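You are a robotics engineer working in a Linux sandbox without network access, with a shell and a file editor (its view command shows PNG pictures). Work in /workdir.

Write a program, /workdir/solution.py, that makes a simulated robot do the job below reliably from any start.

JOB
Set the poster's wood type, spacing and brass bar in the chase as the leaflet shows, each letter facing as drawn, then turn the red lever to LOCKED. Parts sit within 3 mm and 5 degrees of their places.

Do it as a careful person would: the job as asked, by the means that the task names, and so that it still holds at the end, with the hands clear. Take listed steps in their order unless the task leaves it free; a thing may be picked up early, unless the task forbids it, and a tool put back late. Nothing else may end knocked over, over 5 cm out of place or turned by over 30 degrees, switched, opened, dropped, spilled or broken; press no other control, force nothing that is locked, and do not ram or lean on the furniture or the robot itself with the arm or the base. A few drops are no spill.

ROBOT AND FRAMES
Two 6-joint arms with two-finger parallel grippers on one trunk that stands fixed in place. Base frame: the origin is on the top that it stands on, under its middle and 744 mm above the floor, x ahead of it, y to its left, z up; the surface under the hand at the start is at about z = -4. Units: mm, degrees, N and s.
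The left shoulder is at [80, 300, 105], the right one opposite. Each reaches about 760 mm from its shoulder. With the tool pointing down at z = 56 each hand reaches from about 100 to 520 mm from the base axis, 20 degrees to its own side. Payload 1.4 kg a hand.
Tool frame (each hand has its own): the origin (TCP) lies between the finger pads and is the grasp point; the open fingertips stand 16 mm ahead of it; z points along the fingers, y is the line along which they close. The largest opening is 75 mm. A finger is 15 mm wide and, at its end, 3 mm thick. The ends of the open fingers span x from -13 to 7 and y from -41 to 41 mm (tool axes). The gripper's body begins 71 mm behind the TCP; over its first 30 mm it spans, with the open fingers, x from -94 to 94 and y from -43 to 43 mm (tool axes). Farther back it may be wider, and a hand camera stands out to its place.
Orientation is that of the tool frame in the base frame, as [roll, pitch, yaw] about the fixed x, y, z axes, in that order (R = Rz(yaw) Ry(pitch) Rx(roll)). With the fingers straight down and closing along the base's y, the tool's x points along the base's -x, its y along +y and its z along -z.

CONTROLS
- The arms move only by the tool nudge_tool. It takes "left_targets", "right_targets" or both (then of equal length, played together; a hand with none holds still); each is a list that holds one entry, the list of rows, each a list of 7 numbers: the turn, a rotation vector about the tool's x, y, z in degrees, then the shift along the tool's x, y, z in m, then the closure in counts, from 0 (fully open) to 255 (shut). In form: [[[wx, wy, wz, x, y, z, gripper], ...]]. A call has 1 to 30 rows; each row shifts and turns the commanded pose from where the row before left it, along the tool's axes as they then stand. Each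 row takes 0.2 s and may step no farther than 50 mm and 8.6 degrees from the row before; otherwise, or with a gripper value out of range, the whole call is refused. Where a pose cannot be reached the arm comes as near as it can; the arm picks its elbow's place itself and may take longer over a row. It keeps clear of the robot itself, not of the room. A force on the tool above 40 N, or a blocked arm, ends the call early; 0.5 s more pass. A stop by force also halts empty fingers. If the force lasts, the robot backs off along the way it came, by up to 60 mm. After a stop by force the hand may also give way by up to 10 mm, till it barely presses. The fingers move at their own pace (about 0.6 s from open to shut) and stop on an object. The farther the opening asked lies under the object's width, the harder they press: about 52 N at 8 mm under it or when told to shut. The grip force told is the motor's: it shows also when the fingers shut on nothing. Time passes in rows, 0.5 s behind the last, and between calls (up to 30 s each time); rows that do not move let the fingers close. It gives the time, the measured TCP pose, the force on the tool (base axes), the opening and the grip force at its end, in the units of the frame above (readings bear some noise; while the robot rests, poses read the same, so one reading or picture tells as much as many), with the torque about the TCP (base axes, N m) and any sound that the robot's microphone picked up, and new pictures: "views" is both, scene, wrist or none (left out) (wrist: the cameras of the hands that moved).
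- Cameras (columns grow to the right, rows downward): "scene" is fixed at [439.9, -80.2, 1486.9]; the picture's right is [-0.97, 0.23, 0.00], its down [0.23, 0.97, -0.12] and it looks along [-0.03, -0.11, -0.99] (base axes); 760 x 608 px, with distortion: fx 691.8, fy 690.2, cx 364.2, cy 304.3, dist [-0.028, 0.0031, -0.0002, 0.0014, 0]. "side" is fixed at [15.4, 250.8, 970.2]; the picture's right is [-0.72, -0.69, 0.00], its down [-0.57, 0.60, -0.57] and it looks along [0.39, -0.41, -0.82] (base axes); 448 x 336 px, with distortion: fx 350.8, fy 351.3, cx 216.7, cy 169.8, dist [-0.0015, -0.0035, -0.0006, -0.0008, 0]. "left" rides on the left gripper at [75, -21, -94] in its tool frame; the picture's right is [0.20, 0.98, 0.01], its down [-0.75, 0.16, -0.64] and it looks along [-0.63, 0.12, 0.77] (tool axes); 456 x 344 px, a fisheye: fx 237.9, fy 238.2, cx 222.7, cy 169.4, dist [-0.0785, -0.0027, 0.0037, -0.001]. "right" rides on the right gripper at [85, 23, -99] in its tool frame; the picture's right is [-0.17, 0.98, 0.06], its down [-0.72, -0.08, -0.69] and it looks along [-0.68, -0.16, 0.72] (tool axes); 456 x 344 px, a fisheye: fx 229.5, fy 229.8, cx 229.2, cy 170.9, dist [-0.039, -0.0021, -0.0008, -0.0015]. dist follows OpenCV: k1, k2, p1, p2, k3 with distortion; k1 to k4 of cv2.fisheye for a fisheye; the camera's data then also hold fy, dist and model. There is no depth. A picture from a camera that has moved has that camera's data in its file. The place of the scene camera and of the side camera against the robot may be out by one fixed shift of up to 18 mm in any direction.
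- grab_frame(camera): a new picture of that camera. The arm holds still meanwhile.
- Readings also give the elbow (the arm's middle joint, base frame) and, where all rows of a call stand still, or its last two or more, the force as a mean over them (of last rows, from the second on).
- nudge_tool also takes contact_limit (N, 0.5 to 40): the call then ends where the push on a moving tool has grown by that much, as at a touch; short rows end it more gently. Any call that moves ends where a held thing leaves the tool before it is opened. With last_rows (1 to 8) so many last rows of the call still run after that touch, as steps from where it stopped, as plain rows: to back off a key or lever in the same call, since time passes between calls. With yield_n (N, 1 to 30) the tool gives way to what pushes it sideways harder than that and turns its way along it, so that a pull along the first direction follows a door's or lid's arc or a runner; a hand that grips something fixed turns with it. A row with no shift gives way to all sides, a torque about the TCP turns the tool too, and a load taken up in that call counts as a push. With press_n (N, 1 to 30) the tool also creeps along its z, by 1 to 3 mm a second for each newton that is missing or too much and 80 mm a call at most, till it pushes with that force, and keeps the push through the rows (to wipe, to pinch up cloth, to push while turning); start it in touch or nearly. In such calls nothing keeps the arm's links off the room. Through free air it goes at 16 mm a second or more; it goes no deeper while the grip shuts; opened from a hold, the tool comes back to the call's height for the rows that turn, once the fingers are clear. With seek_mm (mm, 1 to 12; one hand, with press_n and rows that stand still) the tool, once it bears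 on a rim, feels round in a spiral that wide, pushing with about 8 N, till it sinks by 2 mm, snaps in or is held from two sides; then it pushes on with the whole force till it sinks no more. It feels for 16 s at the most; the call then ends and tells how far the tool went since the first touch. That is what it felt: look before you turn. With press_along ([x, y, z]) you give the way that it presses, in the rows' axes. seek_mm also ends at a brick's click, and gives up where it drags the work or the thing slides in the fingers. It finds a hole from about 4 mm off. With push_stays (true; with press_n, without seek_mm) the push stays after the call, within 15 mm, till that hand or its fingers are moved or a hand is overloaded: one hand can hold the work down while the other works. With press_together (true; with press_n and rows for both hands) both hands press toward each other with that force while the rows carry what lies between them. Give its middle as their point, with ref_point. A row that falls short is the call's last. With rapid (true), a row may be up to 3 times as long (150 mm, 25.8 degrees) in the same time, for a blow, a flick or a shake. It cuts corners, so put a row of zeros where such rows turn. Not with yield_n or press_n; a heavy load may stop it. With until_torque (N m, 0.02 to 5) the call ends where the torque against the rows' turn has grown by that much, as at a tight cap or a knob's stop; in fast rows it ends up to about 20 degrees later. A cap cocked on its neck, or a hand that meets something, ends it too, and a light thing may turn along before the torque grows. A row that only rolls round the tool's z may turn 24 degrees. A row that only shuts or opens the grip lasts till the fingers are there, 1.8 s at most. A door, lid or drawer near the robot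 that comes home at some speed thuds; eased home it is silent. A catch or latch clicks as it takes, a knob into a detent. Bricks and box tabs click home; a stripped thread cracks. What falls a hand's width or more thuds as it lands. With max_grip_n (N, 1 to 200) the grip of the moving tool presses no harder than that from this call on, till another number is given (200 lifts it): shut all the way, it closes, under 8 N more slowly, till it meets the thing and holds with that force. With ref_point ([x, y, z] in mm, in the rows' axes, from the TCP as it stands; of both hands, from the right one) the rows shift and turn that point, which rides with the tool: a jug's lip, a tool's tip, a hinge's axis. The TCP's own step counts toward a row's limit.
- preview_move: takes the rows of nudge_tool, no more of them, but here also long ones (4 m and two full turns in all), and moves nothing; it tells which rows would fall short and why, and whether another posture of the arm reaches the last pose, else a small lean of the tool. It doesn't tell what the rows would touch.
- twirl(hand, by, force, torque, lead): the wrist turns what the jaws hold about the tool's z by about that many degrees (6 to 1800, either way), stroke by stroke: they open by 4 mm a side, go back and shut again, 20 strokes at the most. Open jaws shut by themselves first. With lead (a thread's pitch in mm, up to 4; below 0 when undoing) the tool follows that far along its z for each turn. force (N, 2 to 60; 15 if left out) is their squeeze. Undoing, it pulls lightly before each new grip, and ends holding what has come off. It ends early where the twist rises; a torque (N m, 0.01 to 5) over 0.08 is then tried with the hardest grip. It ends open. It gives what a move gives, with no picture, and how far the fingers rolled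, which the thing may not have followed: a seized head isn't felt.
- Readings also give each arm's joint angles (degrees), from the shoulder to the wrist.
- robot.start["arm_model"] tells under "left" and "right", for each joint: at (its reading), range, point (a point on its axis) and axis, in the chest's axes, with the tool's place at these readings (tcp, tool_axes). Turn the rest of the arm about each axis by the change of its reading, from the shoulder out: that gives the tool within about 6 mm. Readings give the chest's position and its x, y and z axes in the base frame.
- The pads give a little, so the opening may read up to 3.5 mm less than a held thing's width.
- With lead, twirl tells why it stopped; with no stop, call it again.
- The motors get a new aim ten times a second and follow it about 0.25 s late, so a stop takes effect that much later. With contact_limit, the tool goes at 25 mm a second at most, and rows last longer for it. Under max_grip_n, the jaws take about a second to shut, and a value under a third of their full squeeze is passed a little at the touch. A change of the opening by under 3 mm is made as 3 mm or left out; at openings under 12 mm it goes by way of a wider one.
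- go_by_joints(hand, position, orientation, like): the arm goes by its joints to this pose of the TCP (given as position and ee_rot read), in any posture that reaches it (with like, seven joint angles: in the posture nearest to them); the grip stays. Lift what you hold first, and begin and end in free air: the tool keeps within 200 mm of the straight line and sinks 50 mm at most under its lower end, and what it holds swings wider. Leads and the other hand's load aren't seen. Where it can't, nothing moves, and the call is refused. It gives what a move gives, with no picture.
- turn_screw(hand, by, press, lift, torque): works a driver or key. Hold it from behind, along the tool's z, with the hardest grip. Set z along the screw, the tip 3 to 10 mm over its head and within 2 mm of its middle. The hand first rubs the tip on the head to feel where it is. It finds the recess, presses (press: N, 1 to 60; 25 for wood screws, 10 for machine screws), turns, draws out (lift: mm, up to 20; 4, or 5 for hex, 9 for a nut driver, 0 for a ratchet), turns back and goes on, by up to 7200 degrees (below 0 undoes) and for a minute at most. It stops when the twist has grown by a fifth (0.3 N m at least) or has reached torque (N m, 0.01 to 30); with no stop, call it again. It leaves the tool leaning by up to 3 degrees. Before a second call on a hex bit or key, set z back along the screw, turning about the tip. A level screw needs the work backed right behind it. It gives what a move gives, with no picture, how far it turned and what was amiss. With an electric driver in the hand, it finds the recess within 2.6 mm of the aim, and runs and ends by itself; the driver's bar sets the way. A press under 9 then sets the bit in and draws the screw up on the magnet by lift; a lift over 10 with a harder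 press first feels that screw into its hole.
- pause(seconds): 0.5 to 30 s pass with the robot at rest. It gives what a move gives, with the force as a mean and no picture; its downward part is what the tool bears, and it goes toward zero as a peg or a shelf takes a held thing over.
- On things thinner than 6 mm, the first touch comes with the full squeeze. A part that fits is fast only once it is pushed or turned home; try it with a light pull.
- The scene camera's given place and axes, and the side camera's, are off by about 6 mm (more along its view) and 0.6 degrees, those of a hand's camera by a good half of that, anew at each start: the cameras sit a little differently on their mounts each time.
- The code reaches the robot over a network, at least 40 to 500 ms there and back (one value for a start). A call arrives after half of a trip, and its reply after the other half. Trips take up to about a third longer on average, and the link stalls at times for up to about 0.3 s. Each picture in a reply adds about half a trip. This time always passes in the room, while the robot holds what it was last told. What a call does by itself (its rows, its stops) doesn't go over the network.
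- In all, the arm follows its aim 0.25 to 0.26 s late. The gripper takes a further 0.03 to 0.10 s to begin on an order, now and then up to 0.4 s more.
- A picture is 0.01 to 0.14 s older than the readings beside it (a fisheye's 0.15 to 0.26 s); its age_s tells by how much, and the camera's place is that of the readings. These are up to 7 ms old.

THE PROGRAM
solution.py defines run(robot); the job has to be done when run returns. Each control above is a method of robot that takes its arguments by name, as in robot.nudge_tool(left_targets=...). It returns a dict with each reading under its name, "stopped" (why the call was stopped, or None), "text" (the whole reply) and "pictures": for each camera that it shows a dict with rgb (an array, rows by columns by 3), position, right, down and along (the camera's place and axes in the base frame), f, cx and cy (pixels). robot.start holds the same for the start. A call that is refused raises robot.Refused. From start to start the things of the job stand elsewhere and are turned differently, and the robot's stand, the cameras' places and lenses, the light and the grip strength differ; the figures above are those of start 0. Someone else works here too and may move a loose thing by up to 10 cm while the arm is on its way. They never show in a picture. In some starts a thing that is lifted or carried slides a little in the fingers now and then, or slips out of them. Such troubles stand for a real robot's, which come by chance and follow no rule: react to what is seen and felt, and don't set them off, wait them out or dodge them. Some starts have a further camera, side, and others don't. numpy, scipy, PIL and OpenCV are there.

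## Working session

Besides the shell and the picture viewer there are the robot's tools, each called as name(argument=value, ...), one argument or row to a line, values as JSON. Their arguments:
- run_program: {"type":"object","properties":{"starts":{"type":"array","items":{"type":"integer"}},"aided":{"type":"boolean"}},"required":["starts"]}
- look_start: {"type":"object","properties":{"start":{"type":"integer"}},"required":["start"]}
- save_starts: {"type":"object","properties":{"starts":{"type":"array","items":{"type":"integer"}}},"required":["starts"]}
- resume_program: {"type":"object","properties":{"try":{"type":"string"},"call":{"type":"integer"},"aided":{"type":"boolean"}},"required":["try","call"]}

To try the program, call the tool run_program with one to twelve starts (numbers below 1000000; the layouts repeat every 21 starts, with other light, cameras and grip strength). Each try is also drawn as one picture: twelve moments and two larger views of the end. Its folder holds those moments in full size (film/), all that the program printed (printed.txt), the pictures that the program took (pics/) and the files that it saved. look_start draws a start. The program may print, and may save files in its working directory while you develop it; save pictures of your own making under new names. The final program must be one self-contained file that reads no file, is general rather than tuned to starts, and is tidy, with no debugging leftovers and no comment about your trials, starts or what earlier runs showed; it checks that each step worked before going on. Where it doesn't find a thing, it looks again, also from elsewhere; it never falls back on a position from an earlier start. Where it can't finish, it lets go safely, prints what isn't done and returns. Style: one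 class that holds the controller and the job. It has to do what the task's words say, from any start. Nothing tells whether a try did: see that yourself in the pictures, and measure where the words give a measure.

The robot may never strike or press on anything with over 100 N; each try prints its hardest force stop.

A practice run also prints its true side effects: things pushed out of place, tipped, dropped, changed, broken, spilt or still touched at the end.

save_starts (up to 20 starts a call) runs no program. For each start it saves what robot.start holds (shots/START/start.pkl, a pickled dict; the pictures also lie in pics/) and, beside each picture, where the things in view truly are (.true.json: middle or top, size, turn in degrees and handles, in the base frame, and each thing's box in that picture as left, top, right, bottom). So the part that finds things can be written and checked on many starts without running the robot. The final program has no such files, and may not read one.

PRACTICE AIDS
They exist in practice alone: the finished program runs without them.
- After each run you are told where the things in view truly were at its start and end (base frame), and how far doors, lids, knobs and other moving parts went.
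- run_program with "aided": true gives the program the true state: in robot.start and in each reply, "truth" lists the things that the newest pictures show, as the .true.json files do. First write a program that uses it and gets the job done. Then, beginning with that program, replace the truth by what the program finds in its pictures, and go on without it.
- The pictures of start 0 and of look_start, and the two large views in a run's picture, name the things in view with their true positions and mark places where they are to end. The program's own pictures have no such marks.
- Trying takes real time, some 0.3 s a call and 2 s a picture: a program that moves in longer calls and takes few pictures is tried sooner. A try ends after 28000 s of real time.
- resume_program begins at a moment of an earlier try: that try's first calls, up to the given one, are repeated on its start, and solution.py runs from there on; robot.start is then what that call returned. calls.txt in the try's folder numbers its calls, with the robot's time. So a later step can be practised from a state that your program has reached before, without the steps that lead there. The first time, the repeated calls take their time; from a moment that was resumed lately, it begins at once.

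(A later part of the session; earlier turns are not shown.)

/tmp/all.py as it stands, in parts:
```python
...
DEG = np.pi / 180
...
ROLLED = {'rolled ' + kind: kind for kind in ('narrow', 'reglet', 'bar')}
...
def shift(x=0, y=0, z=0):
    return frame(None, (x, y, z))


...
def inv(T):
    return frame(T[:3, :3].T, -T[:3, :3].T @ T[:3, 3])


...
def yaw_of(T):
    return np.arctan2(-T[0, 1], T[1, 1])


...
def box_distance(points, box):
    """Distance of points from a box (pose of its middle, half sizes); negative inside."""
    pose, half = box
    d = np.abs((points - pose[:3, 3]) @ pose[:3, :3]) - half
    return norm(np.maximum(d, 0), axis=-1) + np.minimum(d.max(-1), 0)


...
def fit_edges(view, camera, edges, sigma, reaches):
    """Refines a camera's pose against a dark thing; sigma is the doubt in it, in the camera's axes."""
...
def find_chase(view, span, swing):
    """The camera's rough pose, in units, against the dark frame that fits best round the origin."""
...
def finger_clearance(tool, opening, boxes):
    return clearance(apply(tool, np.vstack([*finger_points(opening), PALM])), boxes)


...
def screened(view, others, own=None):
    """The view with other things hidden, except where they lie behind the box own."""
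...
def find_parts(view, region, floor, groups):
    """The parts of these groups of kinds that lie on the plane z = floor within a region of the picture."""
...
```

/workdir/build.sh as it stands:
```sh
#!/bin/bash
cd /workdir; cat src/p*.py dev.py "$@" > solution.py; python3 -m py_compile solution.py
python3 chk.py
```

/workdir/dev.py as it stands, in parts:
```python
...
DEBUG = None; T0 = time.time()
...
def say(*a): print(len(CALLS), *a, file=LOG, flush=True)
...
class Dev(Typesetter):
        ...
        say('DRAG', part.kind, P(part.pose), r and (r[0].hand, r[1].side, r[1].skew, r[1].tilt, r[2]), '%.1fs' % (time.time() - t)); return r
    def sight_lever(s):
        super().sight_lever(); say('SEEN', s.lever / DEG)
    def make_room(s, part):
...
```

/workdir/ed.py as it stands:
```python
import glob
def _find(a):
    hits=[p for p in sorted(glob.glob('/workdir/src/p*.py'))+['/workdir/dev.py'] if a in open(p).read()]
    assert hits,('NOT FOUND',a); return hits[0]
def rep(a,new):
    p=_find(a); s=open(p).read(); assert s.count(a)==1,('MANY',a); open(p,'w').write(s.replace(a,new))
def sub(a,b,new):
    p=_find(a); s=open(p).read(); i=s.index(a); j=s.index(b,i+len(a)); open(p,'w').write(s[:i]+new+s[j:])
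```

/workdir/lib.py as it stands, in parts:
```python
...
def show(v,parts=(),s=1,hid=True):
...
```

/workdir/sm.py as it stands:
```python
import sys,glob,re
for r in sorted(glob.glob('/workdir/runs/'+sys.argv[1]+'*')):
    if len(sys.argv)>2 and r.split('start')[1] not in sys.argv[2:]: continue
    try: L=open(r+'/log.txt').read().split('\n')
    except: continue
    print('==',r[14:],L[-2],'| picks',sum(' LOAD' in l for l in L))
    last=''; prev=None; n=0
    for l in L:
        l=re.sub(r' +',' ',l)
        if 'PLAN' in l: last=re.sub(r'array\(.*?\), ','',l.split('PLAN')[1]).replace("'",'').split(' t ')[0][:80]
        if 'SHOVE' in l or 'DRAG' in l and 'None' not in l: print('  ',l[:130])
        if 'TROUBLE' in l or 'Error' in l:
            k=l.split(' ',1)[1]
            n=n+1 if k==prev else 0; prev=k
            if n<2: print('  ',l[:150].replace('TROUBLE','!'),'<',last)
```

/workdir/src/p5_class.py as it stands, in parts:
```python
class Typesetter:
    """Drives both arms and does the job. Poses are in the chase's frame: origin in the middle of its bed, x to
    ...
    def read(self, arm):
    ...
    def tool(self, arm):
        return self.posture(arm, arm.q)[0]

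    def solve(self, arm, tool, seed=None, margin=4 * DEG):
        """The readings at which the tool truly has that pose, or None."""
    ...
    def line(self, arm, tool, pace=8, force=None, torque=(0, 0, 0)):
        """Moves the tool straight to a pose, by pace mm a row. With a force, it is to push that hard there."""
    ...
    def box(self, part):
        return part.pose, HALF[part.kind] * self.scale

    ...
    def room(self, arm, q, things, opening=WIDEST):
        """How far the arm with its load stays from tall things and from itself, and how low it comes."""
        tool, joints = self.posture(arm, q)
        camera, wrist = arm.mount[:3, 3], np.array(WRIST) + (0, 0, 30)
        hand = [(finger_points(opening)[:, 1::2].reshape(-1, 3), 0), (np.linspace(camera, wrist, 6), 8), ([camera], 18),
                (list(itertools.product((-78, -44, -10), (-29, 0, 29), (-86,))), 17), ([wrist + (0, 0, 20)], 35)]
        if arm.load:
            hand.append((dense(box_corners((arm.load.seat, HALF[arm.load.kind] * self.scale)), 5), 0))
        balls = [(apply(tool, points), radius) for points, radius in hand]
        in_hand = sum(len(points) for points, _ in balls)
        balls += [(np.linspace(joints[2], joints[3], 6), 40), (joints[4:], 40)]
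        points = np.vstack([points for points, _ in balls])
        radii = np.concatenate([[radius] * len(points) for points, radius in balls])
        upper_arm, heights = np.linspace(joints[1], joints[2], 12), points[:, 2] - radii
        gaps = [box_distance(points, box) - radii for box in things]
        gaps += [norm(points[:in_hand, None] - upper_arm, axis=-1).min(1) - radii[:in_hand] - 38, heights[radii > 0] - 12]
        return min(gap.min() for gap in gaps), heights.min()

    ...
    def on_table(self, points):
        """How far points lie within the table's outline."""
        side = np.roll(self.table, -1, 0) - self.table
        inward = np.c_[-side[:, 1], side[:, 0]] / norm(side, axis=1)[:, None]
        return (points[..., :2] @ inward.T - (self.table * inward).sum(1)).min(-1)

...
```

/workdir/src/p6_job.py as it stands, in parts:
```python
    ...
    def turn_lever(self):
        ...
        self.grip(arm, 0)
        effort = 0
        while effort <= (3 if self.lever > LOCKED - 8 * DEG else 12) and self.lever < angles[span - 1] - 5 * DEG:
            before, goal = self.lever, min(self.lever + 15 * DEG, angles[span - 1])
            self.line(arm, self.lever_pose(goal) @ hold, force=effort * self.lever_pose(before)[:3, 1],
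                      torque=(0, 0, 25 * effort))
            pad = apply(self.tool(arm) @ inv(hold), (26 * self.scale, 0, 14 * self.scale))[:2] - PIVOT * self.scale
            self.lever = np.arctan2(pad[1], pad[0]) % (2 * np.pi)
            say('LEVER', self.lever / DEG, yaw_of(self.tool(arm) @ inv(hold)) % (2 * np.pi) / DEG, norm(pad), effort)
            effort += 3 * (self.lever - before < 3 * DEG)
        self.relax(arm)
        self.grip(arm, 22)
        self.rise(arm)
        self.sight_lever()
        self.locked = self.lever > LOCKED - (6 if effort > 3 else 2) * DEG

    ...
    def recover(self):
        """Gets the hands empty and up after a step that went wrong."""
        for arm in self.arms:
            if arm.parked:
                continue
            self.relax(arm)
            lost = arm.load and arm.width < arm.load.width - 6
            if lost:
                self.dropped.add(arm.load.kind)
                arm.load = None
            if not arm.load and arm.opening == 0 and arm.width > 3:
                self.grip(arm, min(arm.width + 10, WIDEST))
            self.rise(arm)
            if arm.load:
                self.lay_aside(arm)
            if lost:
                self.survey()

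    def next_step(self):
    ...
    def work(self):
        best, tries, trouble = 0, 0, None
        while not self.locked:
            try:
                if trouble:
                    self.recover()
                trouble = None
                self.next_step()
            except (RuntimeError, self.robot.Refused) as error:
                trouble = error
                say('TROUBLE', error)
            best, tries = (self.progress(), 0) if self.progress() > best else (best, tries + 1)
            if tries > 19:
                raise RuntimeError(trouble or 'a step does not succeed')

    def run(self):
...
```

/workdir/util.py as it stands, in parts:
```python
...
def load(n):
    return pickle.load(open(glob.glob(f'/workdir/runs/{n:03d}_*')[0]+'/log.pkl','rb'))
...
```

```bash
cd /workdir && cat src/p4_parts.py
```

```text
# ------------------------------------------------------- parts in pictures


def make_view(picture, pose, scale, doubt):
    """A picture with its camera's pose; doubt is how far heights in it may be out. No part lies within solids."""
    rgb = picture['rgb'].astype(np.float32)
    grid = np.stack(np.meshgrid(np.arange(rgb.shape[1]), np.arange(rgb.shape[0])), -1)
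    rim = (norm(grid - (picture['cx'], picture['cy']), axis=-1) > 0.96 * picture['f']) & (picture['model'] == 'fisheye')
    return Record(lens=picture, pose=pose, scale=scale, doubt=doubt, rgb=rgb, gray=rgb.mean(2), hidden=rim,
                  rays=rays(picture, grid), close=picture['model'] == 'fisheye', solids=[])


def lighter(colours, least):
    """The typical colour among the lighter ones, from that percentile up."""
    low, high = np.percentile(colours.sum(1), (least, 75 + least / 4))
    return np.median(colours[(colours.sum(1) >= low) & (colours.sum(1) <= high)], 0)


def level(view, table):
    """Makes the view's colours relative to the bare table, which is the lighter half of the given pixels. A channel
    that is burnt out tells nothing of the hue, and is taken to be as light as the lightest."""
    burnt = view.rgb > 246
    sound = table & ~grow(burnt.any(2), 1)
    rgb = view.rgb / lighter(view.rgb[sound], 90 - 35 * sound.sum() / table.sum())
    rgb = np.where(burnt, rgb.max(2, keepdims=True), rgb)
    rgb /= lighter(rgb[table], 55)
    small = cv2.resize(rgb, None, fx=0.25, fy=0.25, interpolation=cv2.INTER_AREA)
    free = cv2.resize(view.hidden.astype(np.float32), small.shape[1::-1], interpolation=cv2.INTER_AREA) == 0
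    white = np.ones_like(small)
    for tolerance, dimmest, width in ((0.15, 0.55, 12), (0.09, 0.7, 6), (0.06, 0.8, 4)):
        light, warmth, tint = np.moveaxis(small / white @ TONES, -1, 0)
        bare = free & (np.hypot(warmth, tint) < tolerance) & (light > dimmest) & (light < 2 - dimmest)
        white = (blur(small * bare[..., None], width) + 0.01 * white) / (blur(bare, width)[..., None] + 0.01)
    view.gray, view.image = rgb.mean(2), rgb / cv2.resize(white, rgb.shape[1::-1])
    view.tones = blur(view.image, 0.7) @ TONES


@functools.lru_cache(maxsize=None)
def faces(kind, sides):
    """A part's faces from back to front: labels 1 to 3 by their axis, 4 and 5 for the flank and face of the glyph."""
    if kind in FALLEN:
        points, spans = faces(FALLEN[kind], (-sides[2], sides[1], sides[0]))
        return points[:, ::-1] * (1, 1, -1), spans
    low, high = -HALF[kind], HALF[kind] - [0, 0, RELIEF * (kind in GLYPH)]
    body = []
    for axis in np.flatnonzero(sides):
        corners = np.roll(at_height(CORNERS, sides[axis]), axis + 1, axis=1)
        body.append((int(axis) + 1, [dense(np.where(corners > 0, high, low), 12 if kind in STRIPS else 3)]))
    glyph = [(label, [dense(at_height(ring, high[2] + RELIEF * rise), 2) for ring in GLYPH[kind]])
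             for label, rise in ((4, 0), (4, 0.5), (5, 1)) if kind in GLYPH]
    ordered = body + glyph if sides[2] > 0 else glyph + body
    ends = iter(np.cumsum([len(ring) for _, rings in ordered for ring in rings]))
    spans = [(label, [np.s_[end - len(ring):end] for ring, end in zip(rings, ends)]) for label, rings in ordered]
    return np.vstack([ring for _, rings in ordered for ring in rings]), spans


def render(kind, eye, to_pixels, shape, fine):
    """The share of each pixel that each of a part's five kinds of face covers."""
    points, spans = faces(kind, tuple(np.sign(eye) * (np.abs(eye) > HALF[kind])))
    uv = np.round(((np.clip(to_pixels(points), -3000, 3000) + 0.5) * fine - 0.5) * 16).astype(np.int32)
    labels = np.zeros((shape[0] * fine, shape[1] * fine), np.uint8)
    for label, rings in spans:
        cv2.fillPoly(labels, [uv[ring] for ring in rings], label, shift=4)
    labels = cv2.erode(labels, None) if fine > 2 else labels
    return np.stack([cv2.resize(cv2.compare(labels, k, cv2.CMP_EQ), shape[::-1], interpolation=cv2.INTER_AREA)
                     for k in range(1, 6)], -1).astype(np.float32) / 255


def usual_colours(kind, pose, gleam=1):
    light = 0.55 + (gleam - 0.55) * np.abs(pose[2, [2, 1, 0, 0, 0] if kind in FALLEN else [0, 1, 2, 2, 2]])
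    return np.minimum(np.array([COLOUR[kind]] * 3 + [INK] * 2) * light[:, None], GLARE).astype(np.float32)


def draw(view, kind, pose, softness):
    """The part as it would look there, in the colours that suit the picture best."""
    T = rescaled(inv(view.pose) @ pose, 1 / view.scale)
    uv = project(view.lens, dense(box_corners((T, HALF[kind])), 4))
    pad = 7 + 4 * softness
    low, high = np.clip([uv.min(0) - pad, uv.max(0) + pad], 0, view.gray.shape[::-1]).astype(int)
    if (high - low).min() < 8:
        return None
    crop = np.s_[low[1]:high[1], low[0]:high[0]]
    seen, free = view.image[crop], ~view.hidden[crop]
    cover = blur(render(kind, inv(T)[:3, 3], lambda P: project(view.lens, apply(T, P)) - low, free.shape, 4), 0.8)
    body = cover.sum(2)
    use = free & (blur(body, 0.7 + softness) > 0.02)
    if (body * free).sum() < 15:
        return None
    outside = ((blur(body, 0.7) < 0.03) & free) + np.float32(1e-6)
    ground = blur(seen * outside[..., None], 2.5) / blur(outside, 2.5)[..., None]
    A, y = cover[use], (seen - (1 - body)[..., None] * ground)[use]
    weight, usual = np.ones((len(A), 1), np.float32), usual_colours(kind, pose)
    for _ in range(2):
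        colours = np.linalg.solve(A.T @ (A * weight) + 0.5 * np.eye(5), A.T @ (y * weight) + 0.5 * usual)
        weight = 1 / (1 + ((A @ colours - y) ** 2).sum(1, keepdims=True) / 0.15 ** 2)
    drawn = cover @ colours.astype(np.float32) + (1 - body)[..., None] * ground
    return Record(T=T, low=low, seen=seen, drawn=drawn, use=use, free=free, cover=cover, body=body, ground=ground,
                  colours=colours, usual=usual)


def fit_part(view, kind, guess, sigma, steps=(2, 1.5, 1, 0.7, 0.7, 0.7)):
    """Refines a part's pose on the picture; sigma is the doubt in the guess, in the part's axes."""
    if kind in SPACERS:
        return fit_metal(view, kind, guess, sigma)
    x, prior, half, pose = np.zeros(6), np.diag(1 / np.square(sigma)), HALF[kind], guess
    for softness in steps:
        d = draw(view, kind, pose, softness)
        if d is None:
            return None
        error = blur((d.drawn - d.seen) * d.free[..., None], softness)[d.use]
        down, right = np.gradient(blur(d.drawn, softness), axis=(0, 1))
        eye = inv(d.T)[:3, 3]
        ray = rays(view.lens, np.argwhere(d.use)[:, ::-1] + d.low) @ d.T[:3, :3] + 1e-9
        a, b = (-half - eye) / ray, (half - eye) / ray
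        depth = np.minimum(np.minimum(a, b).max(1), np.maximum(a, b).min(1))
        flow = pose_jacobian(view.lens, d.T, np.clip(eye + ray * depth[:, None], -half, half))[1]
        J = -(right[d.use][:, :, None] * flow[:, None, 0] + down[d.use][:, :, None] * flow[:, None, 1]).reshape(-1, 6)
        square = (error ** 2).sum(1)
        weight = np.repeat(1 / (np.median(square) + square / 9 + 1e-5), 3) / (4 + 12 * softness ** 2)
        x -= np.linalg.solve(J.T @ (J * weight[:, None]) + prior, J.T @ (weight * error.ravel()) + prior @ x)
        pose = guess @ twist(np.r_[x[:3] * view.scale, x[3:]])
    return rate(view, kind, pose)


def rate(view, kind, pose):
    """How much of the picture the part explains (gain), and what share it leaves unexplained (misfit)."""
    d = draw(view, kind, pose, 0)
    if d is None:
        return None
    lights = np.arange(0.5, 2.4 if kind in BRASS else 1.7, 0.02)
    lit = np.minimum(d.usual * lights[:, None, None], GLARE if kind in BRASS else 2)
    best = norm(lit - d.colours, axis=2).argmin(0)
    colours = (0.3 * d.colours + 0.7 * lit[best, range(5)]).astype(np.float32)
    shade = np.clip(d.ground.mean(2, keepdims=True), 0.75, 1.1)
    drawn = d.cover @ colours + (1 - d.body)[..., None] * shade
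    bare, left = ((blur((d.seen - other) * d.free[..., None], 0.8)[d.use] @ TONES) ** 2 for other in (shade, drawn))
    uninked = kind in GLYPH and (d.colours[4] @ TONES)[:2].sum() > 0.85
    return Record(kind=kind, pose=pose, gain=bare.sum() - 3 * left.sum(), misfit=left.sum() / bare.sum(),
                  hue_misfit=left[:, 1].sum() / bare[:, 1].sum() + uninked, shown=(d.body * d.free).sum() / d.body.sum())


def block_edges(kind, eye):
    """Short pieces of the edges of a plain block that the eye sees, each as five points."""
    half, pieces = HALF[kind], []
    for axis, corner in itertools.product(range(3), at_height(CORNERS, 0)):
        middle, count = np.roll(corner, axis + 1) * half, int(np.ceil(half[axis] / 5))
        if (middle * (eye - middle) > 0).any():
            shares = np.linspace(-0.85, 0.85, 5 * count).reshape(count, 5, 1)
            pieces.append(middle + shares * half * np.eye(3)[axis])
    return np.vstack(pieces)


def fit_metal(view, kind, guess, sigma):
    """Metal mirrors, and steel can have the table's own colour, so it is fitted and rated by its sharp edges."""
    pieces = block_edges(kind, (inv(guess) @ view.pose)[:3, 3] / view.scale) * view.scale
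    hidden = view.hidden.astype(np.float32)
    random, x, spread, pose = np.random.default_rng(0), np.zeros(6), np.eye(6) / 3, guess
    for _ in range(3):
        uv = pixels(view, apply(pose, pieces))
        length = norm(uv[:, -1] - uv[:, 0], axis=1)
        across = (uv[:, -1] - uv[:, 0])[:, ::-1] * (1, -1) / length[:, None]
        lines = uv[:, :, None] + across[:, None, None] * np.arange(-60, 61)[:, None] / 4
        profiles, covered = (sum(sample(image, lines[:, k], 1) for k in range(5)) / 5 for image in (view.tones, hidden))
        steps = sum(np.roll(profiles, 4 * k, 1) * weight for k, weight in ((-3, 1 / 3), (-1, -1), (1, 1), (3, -1 / 3)))
        free, strength = maximum_filter1d(covered, 17) == 0, ((steps / FAINT) ** 2).sum(2)
        strength = np.where(free, strength / ((0.15 if view.close else 0.3) + 3 * np.percentile(strength, 30)), 1)
        scores = np.log1p(strength) * length[:, None] / 5
        scores[:, :12] = scores[:, -12:] = 0
        J = np.einsum('ni,nij->nj', across, pose_jacobian(view.lens, inv(view.pose) @ pose, pieces[:, 2])[1]) * sigma
        origin = x
        for _ in range(3):
            tries = random.multivariate_normal(x, spread, 3000)
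            places = np.clip(np.round(4 * (tries - origin) @ J.T) + 60, 0, 120).astype(int)
            best = tries[np.argsort((tries ** 2).sum(1) - scores[range(len(pieces)), places].sum(1))[:60]]
            x, spread = best[:20].mean(0), 1.5 * np.cov(best.T)
        pose = guess @ twist(x * sigma)
    weight = length * free[:, 60]
    missing = weight @ (1 / (1 + strength[:, 59:62].max(1)))
    top, rim = (pixels(view, apply(pose, dense(at_height(CORNERS * share, 1), n) * HALF[kind] * view.scale))[None]
                for share, n in ((0.5, 3), (1, 8)))
    light, warmth, _ = sample(view.tones, top)[0].T
    unlike = ((light < 0.5) | (np.abs(warmth + 0.1) > 0.25)) & (sample(hidden, top, 1)[0] == 0)
    wooden = np.median(sample(view.tones, rim)[..., 1]) > 0.08
    return Record(kind=kind, pose=pose, gain=weight.sum() - 2.5 * missing, misfit=(missing + 1) / (weight.sum() + 1),
                  hue_misfit=unlike.sum() / 6 + 0.6 * wooden, shown=weight.sum() / length.sum())


def grain(image):
    """How clearly an edge runs through each pixel, as a vector at twice its angle."""
    down, right = np.gradient(blur(image, 0.6) - blur(image, 2.5), axis=(0, 1))
    a, b, c = (blur(product.sum(2), 0.6) for product in (right ** 2, down ** 2, right * down))
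    return np.dstack([a - b, 2 * c]) / (a + b + 0.06)[..., None]


def guesses(view, spot, reach, kinds):
    """For each kind and way round, the pose on the table that best matches the picture round the spot."""
    step, found = 1.8 * view.scale, []
    eye = view.pose[:3, 3]
    free = (~view.hidden).astype(np.float32)
    image = blur(view.image - 1, max(0.3, 0.4 * step * view.lens['f'] / norm(eye - spot)))
    for kind in kinds:
        half = HALF[kind] * view.scale
        top = spot[2] + 2 * half[2]
        n = int(norm(half[:2]) / step + 2 * half[2] * min(norm((eye - spot)[:2]) / (eye[2] - spot[2]), 1) / step) + 2
        m = int((reach + half[0] * (kind in STRIPS)) / step)
        grid = spot[:2] + step * np.stack(np.meshgrid(*[np.arange(-n - m, n + m + 1)] * 2), -1)
        uv = pixels(view, at_height(grid, top))
        seen, weight = sample(image, uv), sample(free, uv)
        if kind in SPACERS:
            layers, weight = [grain(seen @ TONES / FAINT)], cv2.erode(weight, None)
        else:
            layers = [seen @ TONES, ((seen @ TONES) ** 2).sum(2)]
        layers = np.dstack(layers + [np.ones_like(weight)]) * weight[..., None]

        def flatten(points):
            way = apply(pose, points * view.scale) - eye
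            return (eye[:2] + way[:, :2] * ((top - eye[2]) / way[:, 2:]) - spot[:2]) / step + n

        best = []
        for yaw in range(0, 180 if kind in EITHER_WAY else 360, 4 if kind in STRIPS else 12 if kind in GLYPH else 9):
            pose = shift(*spot) @ shift(z=half[2]) @ turn(z=yaw * DEG)
            cover = render(kind, apply(inv(pose), eye) / view.scale, flatten, (2 * n + 1,) * 2, 2)
            gains = [cv2.matchTemplate(layers, pattern, cv2.TM_CCORR) for pattern in patterns(kind, pose, cover)]
            _, gain, _, (column, row) = cv2.minMaxLoc(np.max(gains, 0))
            best.append((gain, kind, shift(*(grid[row + n, column + n] - spot[:2])) @ pose))
        peaks = maximum_filter1d([gain for gain, _, _ in best], 5, mode='wrap')
        found += [guess for guess, peak in zip(best, peaks) if guess[0] == peak]
    return sorted(found, key=lambda g: -g[0])


def patterns(kind, pose, cover):
    """What guesses matches with the picture: a spacer's edges, or the colours of another part with its shadow."""
    if kind in SPACERS:
        edges = grain(3 * cover)
        yield np.dstack([edges, -0.35 * norm(edges, axis=2)])
        return
    cover = blur(cover, 0.7)
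    body = cover.sum(2)
    for gleam in GLEAMS if kind in BRASS else (1,):
        drawn = (cover @ (usual_colours(kind, pose, gleam) - 1) - (0.4 * blur(body, 3) * (1 - body))[..., None]) @ TONES
        yield np.dstack([4 * drawn, -body, -2 * (drawn ** 2).sum(2)])


def has_room(view, kind, pose):
    core = dense(box_corners((pose, HALF[kind] * view.scale - 5))[:4], 12)
    return clearance(at_height(core[:, :2], -1), view.solids) > 0


def identify(view, spot, reach, kinds):
    """The best fitting parts round a spot on the table, best first."""
    rough = list(itertools.islice((g for g in guesses(view, spot, reach, kinds) if has_room(view, *g[1:])), 8))
    rough = [g for g in rough if g[0] > rough[0][0] - 0.3 * abs(rough[0][0]) and (g[0] > 0 or g[1] not in SPACERS)]
    fits = [fit_part(view, kind, pose, (6, 6, view.doubt, 0.01, 0.01, 0.2)) for _, kind, pose in rough]
    return sorted((fit for fit in fits if fit and has_room(view, fit.kind, fit.pose)), key=lambda fit: -fit.gain)


def box_outline(view, box):
    """Mask of the pixels whose rays meet a box, and how far off they meet it."""
    pose, half = box
    depth = np.full(view.gray.shape, np.inf, np.float32)
    uv = pixels(view, dense(box_corners(box)[[0, 1, 2, 3, 0, 4, 5, 6, 7, 4]], 8))
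    low, high = np.clip([uv.min(0) - 2, uv.max(0) + 3], 0, depth.shape[::-1]).astype(int)
    crop = np.s_[low[1]:high[1], low[0]:high[0]]
    T = inv(pose) @ view.pose
    ray = view.rays[crop] @ T[:3, :3].T + 1e-9
    a, b = (-half - T[:3, 3]) / ray, (half - T[:3, 3]) / ray
    near, far = np.minimum(a, b).max(-1), np.maximum(a, b).min(-1)
    depth[crop] = np.where((near < far) & (far > 0), near, np.inf)
    return np.isfinite(depth), depth


def screened(view, others, own=None):
    """The view with other things hidden, except where they lie behind the box own."""
    mine = np.inf if own is None else box_outline(view, own)[1]
    covered = np.zeros_like(view.hidden)
    for box in others:
        covered |= box_outline(view, box)[1] < mine
    return Record(**{**vars(view), 'hidden': view.hidden | grow(covered, 1)})


def plausible(fit):
    return fit is not None and fit.shown > 0.3 and fit.misfit < 0.3 and fit.hue_misfit < 0.5


def convincing(fit):
    """Plain blocks are easily mimicked, so it takes more to believe in a new one."""
    if fit.kind in FALLEN and fit.misfit > 0.13:
        return False
    return plausible(fit) and (fit.shown > 0.72 or fit.kind in (*GLYPH, *STRIPS))


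def find_parts(view, region, floor, groups):
    """The parts of these groups of kinds that lie on the plane z = floor within a region of the picture."""
    light, warmth, _ = np.moveaxis(blur(view.tones, 2), -1, 0)
    zoom = min(view.pose[2, 3] / view.lens['f'] / 1.8, 1)
    edges = norm(grain(cv2.resize(view.tones / FAINT, None, fx=zoom, fy=zoom, interpolation=cv2.INTER_AREA)), axis=2)
    edges = cv2.resize(edges, light.shape[::-1]) * ~grow(view.hidden | (warmth > 0.2) | (light < 0.5), 3 / zoom)
    parts = []
    for kinds in groups:
        steel = kinds[0] in SPACERS
        strength = blur(edges, 5 / zoom) / 0.35 if steel else warmth / (0.05 + 0.07 * light)
        strength *= region & ~grow(view.hidden, 3)
        for _ in range(15 if steel else 40):
            _, peak, _, seed = cv2.minMaxLoc(strength)
            if peak < 1:
                break
            spot = on_plane(view, seed, floor + 12)
            strength[grow(box_outline(view, (shift(*spot), 12 + 8 * steel))[0], 1)] = 0
            fits = identify(view, at_height(spot[:2], floor), 28, kinds)
            if DEBUG: DEBUG.append((seed, peak, fits, kinds))
            if fits and convincing(fits[0]):
                fits[0].rivals = {fit.kind for fit in fits if fit.gain > 0.8 * fits[0].gain}
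                parts.append(fits[0])
                view = screened(view, [(fits[0].pose, HALF[fits[0].kind] * view.scale)])
                strength[grow(view.hidden, 3)] = 0
    return parts
```

```bash
cd /workdir && python3 - <<'E'
from ed import *
rep("            if DEBUG: DEBUG.append((seed, peak, fits, kinds))\n","")
rep("            say('LEVER', self.lever / DEG, yaw_of(self.tool(arm) @ inv(hold)) % (2 * np.pi) / DEG, norm(pad), effort)\n","")
rep("                say('TROUBLE', error)\n","")
rep("    def sight_lever(s):\n","""    def next_step(s):
        try: super().next_step()
        except Exception as e: say('TROUBLE', e); raise
    def recover(s):
        try: super().recover()
        except Exception as e: say('TROUBLE in recover', e); raise
    def hand_over(s, arm, g):
        say('HANDOVER', arm.load.kind, g.offset, g.tilt, arm.width); super().hand_over(arm, g)
    def sight_lever(s):
""")
E
sed -i "s/if 'SHOVE' in l or/if 'HANDOVER' in l or 'SHOVE' in l or/" sm.py
./build.sh; python3 chk.py 1; awk 'length>120{print FILENAME":"FNR": "length": "$0}' src/p*.py; sed -n 60,127p src/p2_edges.py; cat src/p3_cards.py src/p9_tail.py
```

```text
unused ['__init__']
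long [598, 984, 1127, 1199, 1240, 1242, 1433, 1557, 1575, 1591]
src/p4_parts.py:139: 121:                   hue_misfit=left[:, 1].sum() / bare[:, 1].sum() + uninked, shown=(d.body * d.free).sum() / d.body.sum())
src/p5_class.py:208: 122:         gaps += [norm(points[:in_hand, None] - upper_arm, axis=-1).min(1) - radii[:in_hand] - 38, heights[radii > 0] - 12]
src/p5_class.py:351: 122:         sigma = np.r_[20, 20, 15, np.array([0.7, 0.7, 3, 0.1, 1.5, 1.5, 2.5, 2.5, 2.5, 0.3, 0.3, 0.3]) * DEG, scale_doubt]
src/p5_class.py:423: 124:             fit = fit_edges(view, find_chase(view, 500, 45), chase_edges, (20, 20, 40, 0.005, 0.005, 0.05), (6, 4, 3, 2, 2))
src/p5_class.py:464: 122:         """Adds the parts that are new in the picture. An area is a region, its floor and how much of a part must show."""
src/p5_class.py:466: 123:             for fit in find_parts(screened(view, [(p.pose, self.box(p)[1] + 2) for p in self.loose]), area, floor, groups):
src/p6_job.py:119: 123:                 found.append(Record(seat=inv(tool), side=side, skew=skew, tilt=tilt, offset=offset, width=width, span=span,
src/p6_job.py:243: 121:         """An arm, the pose of its shut fingers beside a part, and the step by which they shove it to a handier place."""
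src/p6_job.py:261: 123:                     and finger_clearance(tool, 0, things + [(pose, half)]) > 4 and self.on_table(outline + step).min() > 20
src/p6_job.py:277: 124:                 self.line(arm, next((end for end in ends if self.solve(arm, shift(z=8) @ end, arm.q, 0) is not None), tool))
            if not labelled:
                P.append(n * away + t * length * k + [0, 0, WALL_FOOT * outer if face_shows else WALL_TOP])
                along.append(t)
                outward.append(n * sense)
    return np.array(P), np.array(along), np.array(outward)


def top_view(view, image, z, half, step, border=0):
    """The image as it lies on a level plane round the origin; rows run along x."""
    grid = np.stack(np.meshgrid(*[np.arange(-h, h + step / 2, step) for h in half], indexing='ij'), -1)
    return sample(image, pixels(view, at_height(grid, z)), border), grid


def find_chase(view, span, swing):
    """The camera's rough pose, in units, against the dark frame that fits best round the origin."""
    step, best = 4, (-1, None, None)
    gray = np.where(view.hidden, 0.6, np.minimum(view.gray, 0.8)).astype(np.float32)
    gray, grid = top_view(view, gray, 10, (span + 160,) * 2, step, 0.6)
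    within = (np.abs(grid).max(-1) <= span).astype(np.uint8)
    local = np.stack(np.meshgrid(*[np.arange(-50, 51) * step] * 2, indexing='ij'), -1)
    for scale, yaw in itertools.product(np.arange(0.85, 1.3, 0.04), np.arange(-swing, swing + 1, 3) * DEG):
        depth = (np.abs(local @ turn(z=yaw)[:2, :2]) / scale - INNER).max(-1)
        wall, bed, round_it = (depth > 0) & (depth < WALL), depth < -3, np.abs(depth - WALL - 9) < 6
        pattern = bed / bed.sum() / 2 + round_it / round_it.sum() / 2 - wall / wall.sum()
        _, score, _, (column, row) = cv2.minMaxLoc(cv2.filter2D(gray, -1, pattern), within)
        if score > best[0]:
            best = (score, shift(*grid[row, column], 10 - WALL_TOP * scale) @ turn(z=yaw), scale)
    return rescaled(inv(best[1]) @ view.pose, 1 / best[2])


def finger_edges(_eye):
    """Points on the outline of the fully open fingers as the hand's camera sees it."""
    lines = [((7.27, 1.98, 13.7), (7.29, 6.67, -12.77), np.linspace(0.08, 0.92, 10), (0, 1, 0)),
             ((7.29, 6.67, -12.77), (7.36, 18.79, -42), np.linspace(0.08, 0.85, 12), (0, 1, 0)),
             ((-1.9, -0.78, 15.53), (-15.61, -0.76, 0.39), np.linspace(0.25, 0.8, 4), (0, -1, 0)),
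             ((-15.61, -0.76, 0.39), (-56.81, 2, -45), np.linspace(0.05, 0.9, 16), (0, -1, 0)),
             ((7.27, 0, 13.7), (7.27, 1.98, 13.7), (0.3, 0.5), (0, 0, 1))]
    one = np.array([(a + t * np.subtract(b, a) + (0, WIDEST / 2, 0), np.subtract(b, a) / 10, outward)
                    for a, b, shares, outward in lines for t in shares])
    return np.concatenate([one, one * (1, -1, 1)]).transpose(1, 0, 2)


@functools.lru_cache(maxsize=64)
def finger_points(opening):
    """Points on the surface of each finger."""
    z = np.array([15.5, 12, 8, 4, 0, -4, -8, -13, -20, -30, -43, -57, -71])
    back, thick = (np.interp(-z, -FINGER[:, 0], FINGER[:, k]) for k in (1, 2))
    one = np.array([(x, opening / 2 + y, z[i]) for i in range(len(z))
                    for x in np.linspace(back[i], FINGER_FRONT, 4) for y in (0, thick[i])])
    return np.array([one, one * (1, -1, 1)])


@functools.lru_cache(maxsize=None)
def upright(tilt):
    """The tool's pose with its fingertips on the origin, pointing down and by tilt degrees ahead."""
    T = turn(y=np.pi - tilt * DEG)
    return shift(-apply(T, PAD)[0], 0, -apply(T, finger_points(0))[..., 2].min()) @ T


def clearance(points, boxes):
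    middle = points.reshape(-1, 3).mean(0)
    return min([50] + [box_distance(points, box).min() for box in boxes if box_distance(middle, box) < 150])


def finger_clearance(tool, opening, boxes):
    return clearance(apply(tool, np.vstack([*finger_points(opening), PALM])), boxes)


def find_cards(view):
    """The leaning cards in an overhead view, as boxes."""
    step = 6
    gray = np.where(view.hidden, 0.65, np.clip(blur(view.gray, 1), 0.45, 0.8)).astype(np.float32)
    rise, across = np.meshgrid(np.arange(-24, 372, step), np.arange(-900, 900, step), indexing='ij')
    plane = np.stack([0 * rise, across, rise], -1)
    patterns = []
    for (k, (width, height, patches)), size in itertools.product(enumerate(CARDS), np.arange(0.88, 1.13, 0.04)):
        middle = int(size * width / 2 / step)
        a, b = np.meshgrid(np.arange(-middle, middle + 1) * step / size, rise[rise[:, 0] < size * height, 0] / size)
        dark = sum(ink * (np.abs(a - x) < w / 2) * (np.abs(b - y) < h / 2) for x, y, w, h, ink in patches)
        patterns.append((k, middle, np.array([3, size * width / 2, size * height / 2]), blur(1 - dark, 0.7)))
    best = {}
    for x, yaw in itertools.product(range(40, 360, 7), np.arange(-24, 25, 3) * DEG):
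        foot = turn(z=yaw) @ shift(x) @ turn(y=CARD_LEAN)
        face = sample(gray, pixels(view, apply(foot, plane)), 0.65)
        for k, middle, half, pattern in patterns:
            score = cv2.matchTemplate(face[:len(pattern)], pattern, cv2.TM_CCOEFF_NORMED)[0]
            if score.max() > best.get(k, [0.4])[0]:
                best[k] = (score.max(), (foot @ shift(0, across[0, score.argmax() + middle], half[2]), half))
    return [box for _, box in best.values()]


def box_corners(box):
    pose, half = box
    return apply(pose, np.vstack([at_height(CORNERS, -1), at_height(CORNERS, 1)]) * half)



def run(robot):
    Typesetter(robot).run()
```

```bash
cd /workdir && python3 - <<'E'
from ed import *
rep("""                  hue_misfit=left[:, 1].sum() / bare[:, 1].sum() + uninked, shown=(d.body * d.free).sum() / d.body.sum())""",
"""                  hue_misfit=left[:, 1].sum() / bare[:, 1].sum() + uninked,
                  shown=(d.body * d.free).sum() / d.body.sum())""")
rep("""        gaps = [box_distance(points, box) - radii for box in things]
        gaps += [norm(points[:in_hand, None] - upper_arm, axis=-1).min(1) - radii[:in_hand] - 38, heights[radii > 0] - 12]
""","""        gaps = [box_distance(points, box) - radii for box in things] + [heights[radii > 0] - 12]
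        gaps.append(norm(points[:in_hand, None] - upper_arm, axis=-1).min(1) - radii[:in_hand] - 38)
""")
rep("""        sigma = np.r_[20, 20, 15, np.array([0.7, 0.7, 3, 0.1, 1.5, 1.5, 2.5, 2.5, 2.5, 0.3, 0.3, 0.3]) * DEG, scale_doubt]
""","""        degrees = (0.7, 0.7, 3, 0.1, 1.5, 1.5, 2.5, 2.5, 2.5, 0.3, 0.3, 0.3)
        sigma = np.r_[20, 20, 15, np.radians(degrees), scale_doubt]
""")
rep("""            fit = fit_edges(view, find_chase(view, 500, 45), chase_edges, (20, 20, 40, 0.005, 0.005, 0.05), (6, 4, 3, 2, 2))
""","""            guess = find_chase(view, 500, 45)
            fit = fit_edges(view, guess, chase_edges, (20, 20, 40, 0.005, 0.005, 0.05), (6, 4, 3, 2, 2))
""")
rep("""Adds the parts that are new in the picture. An area is a region, its floor and how much of a part must show.""","""Adds the parts that are new in the picture. An area: a region, its floor, how much of a part must show.""")
rep("""            for fit in find_parts(screened(view, [(p.pose, self.box(p)[1] + 2) for p in self.loose]), area, floor, groups):
""","""            rest = screened(view, [(part.pose, self.box(part)[1] + 2) for part in self.loose])
            for fit in find_parts(rest, area, floor, groups):
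""")
rep("""found.append(Record(seat=inv(tool), side=side, skew=skew, tilt=tilt, offset=offset, width=width, span=span,
                                    cost=cost))""","""found.append(Record(seat=inv(tool), side=side, skew=skew, tilt=tilt, offset=offset, width=width,
                                    span=span, cost=cost))""")
rep("""An arm, the pose of its shut fingers beside a part, and the step by which they shove it to a handier place.""","""An arm, the pose of its shut fingers beside a part, and the step that shoves it to a handier place.""")
rep("""                    and finger_clearance(tool, 0, things + [(pose, half)]) > 4 and self.on_table(outline + step).min() > 20
""","""                    and finger_clearance(tool, 0, things + [(pose, half)]) > 4
                    and self.on_table(outline + step).min() > 20
""")
rep("""                self.line(arm, next((end for end in ends if self.solve(arm, shift(z=8) @ end, arm.q, 0) is not None), tool))
""","""                reachable = (end for end in ends if self.solve(arm, shift(z=8) @ end, arm.q, 0) is not None)
                self.line(arm, next(reachable, tool))
""")
rep("self.dropped.add(arm.load.kind)","self.dropped.add(ROLLED.get(arm.load.kind, arm.load.kind))")
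s=open('src/p6_job.py').read().rstrip('\n')+'\n'; open('src/p6_job.py','w').write(s)
open('src/p9_tail.py','w').write('\n\ndef run(robot):\n    Typesetter(robot).run()\n')
E
./build.sh; python3 chk.py 1; cat src/p*.py | python3 -c "
import sys,re
s=sys.stdin.read()
for m in re.finditer(r'(\n+)(def |class |@functools|# -----)',s):
    if len(m.group(1))!=3 and not s[:m.start()].split('\n')[-1].startswith('@'): print(len(m.group(1)),s[m.end(1):m.end(1)+40].split('\n')[0])
"; mkdir -p old/src_036 && cp src/* old/src_036/
```

```text
unused ['__init__']
long []
```

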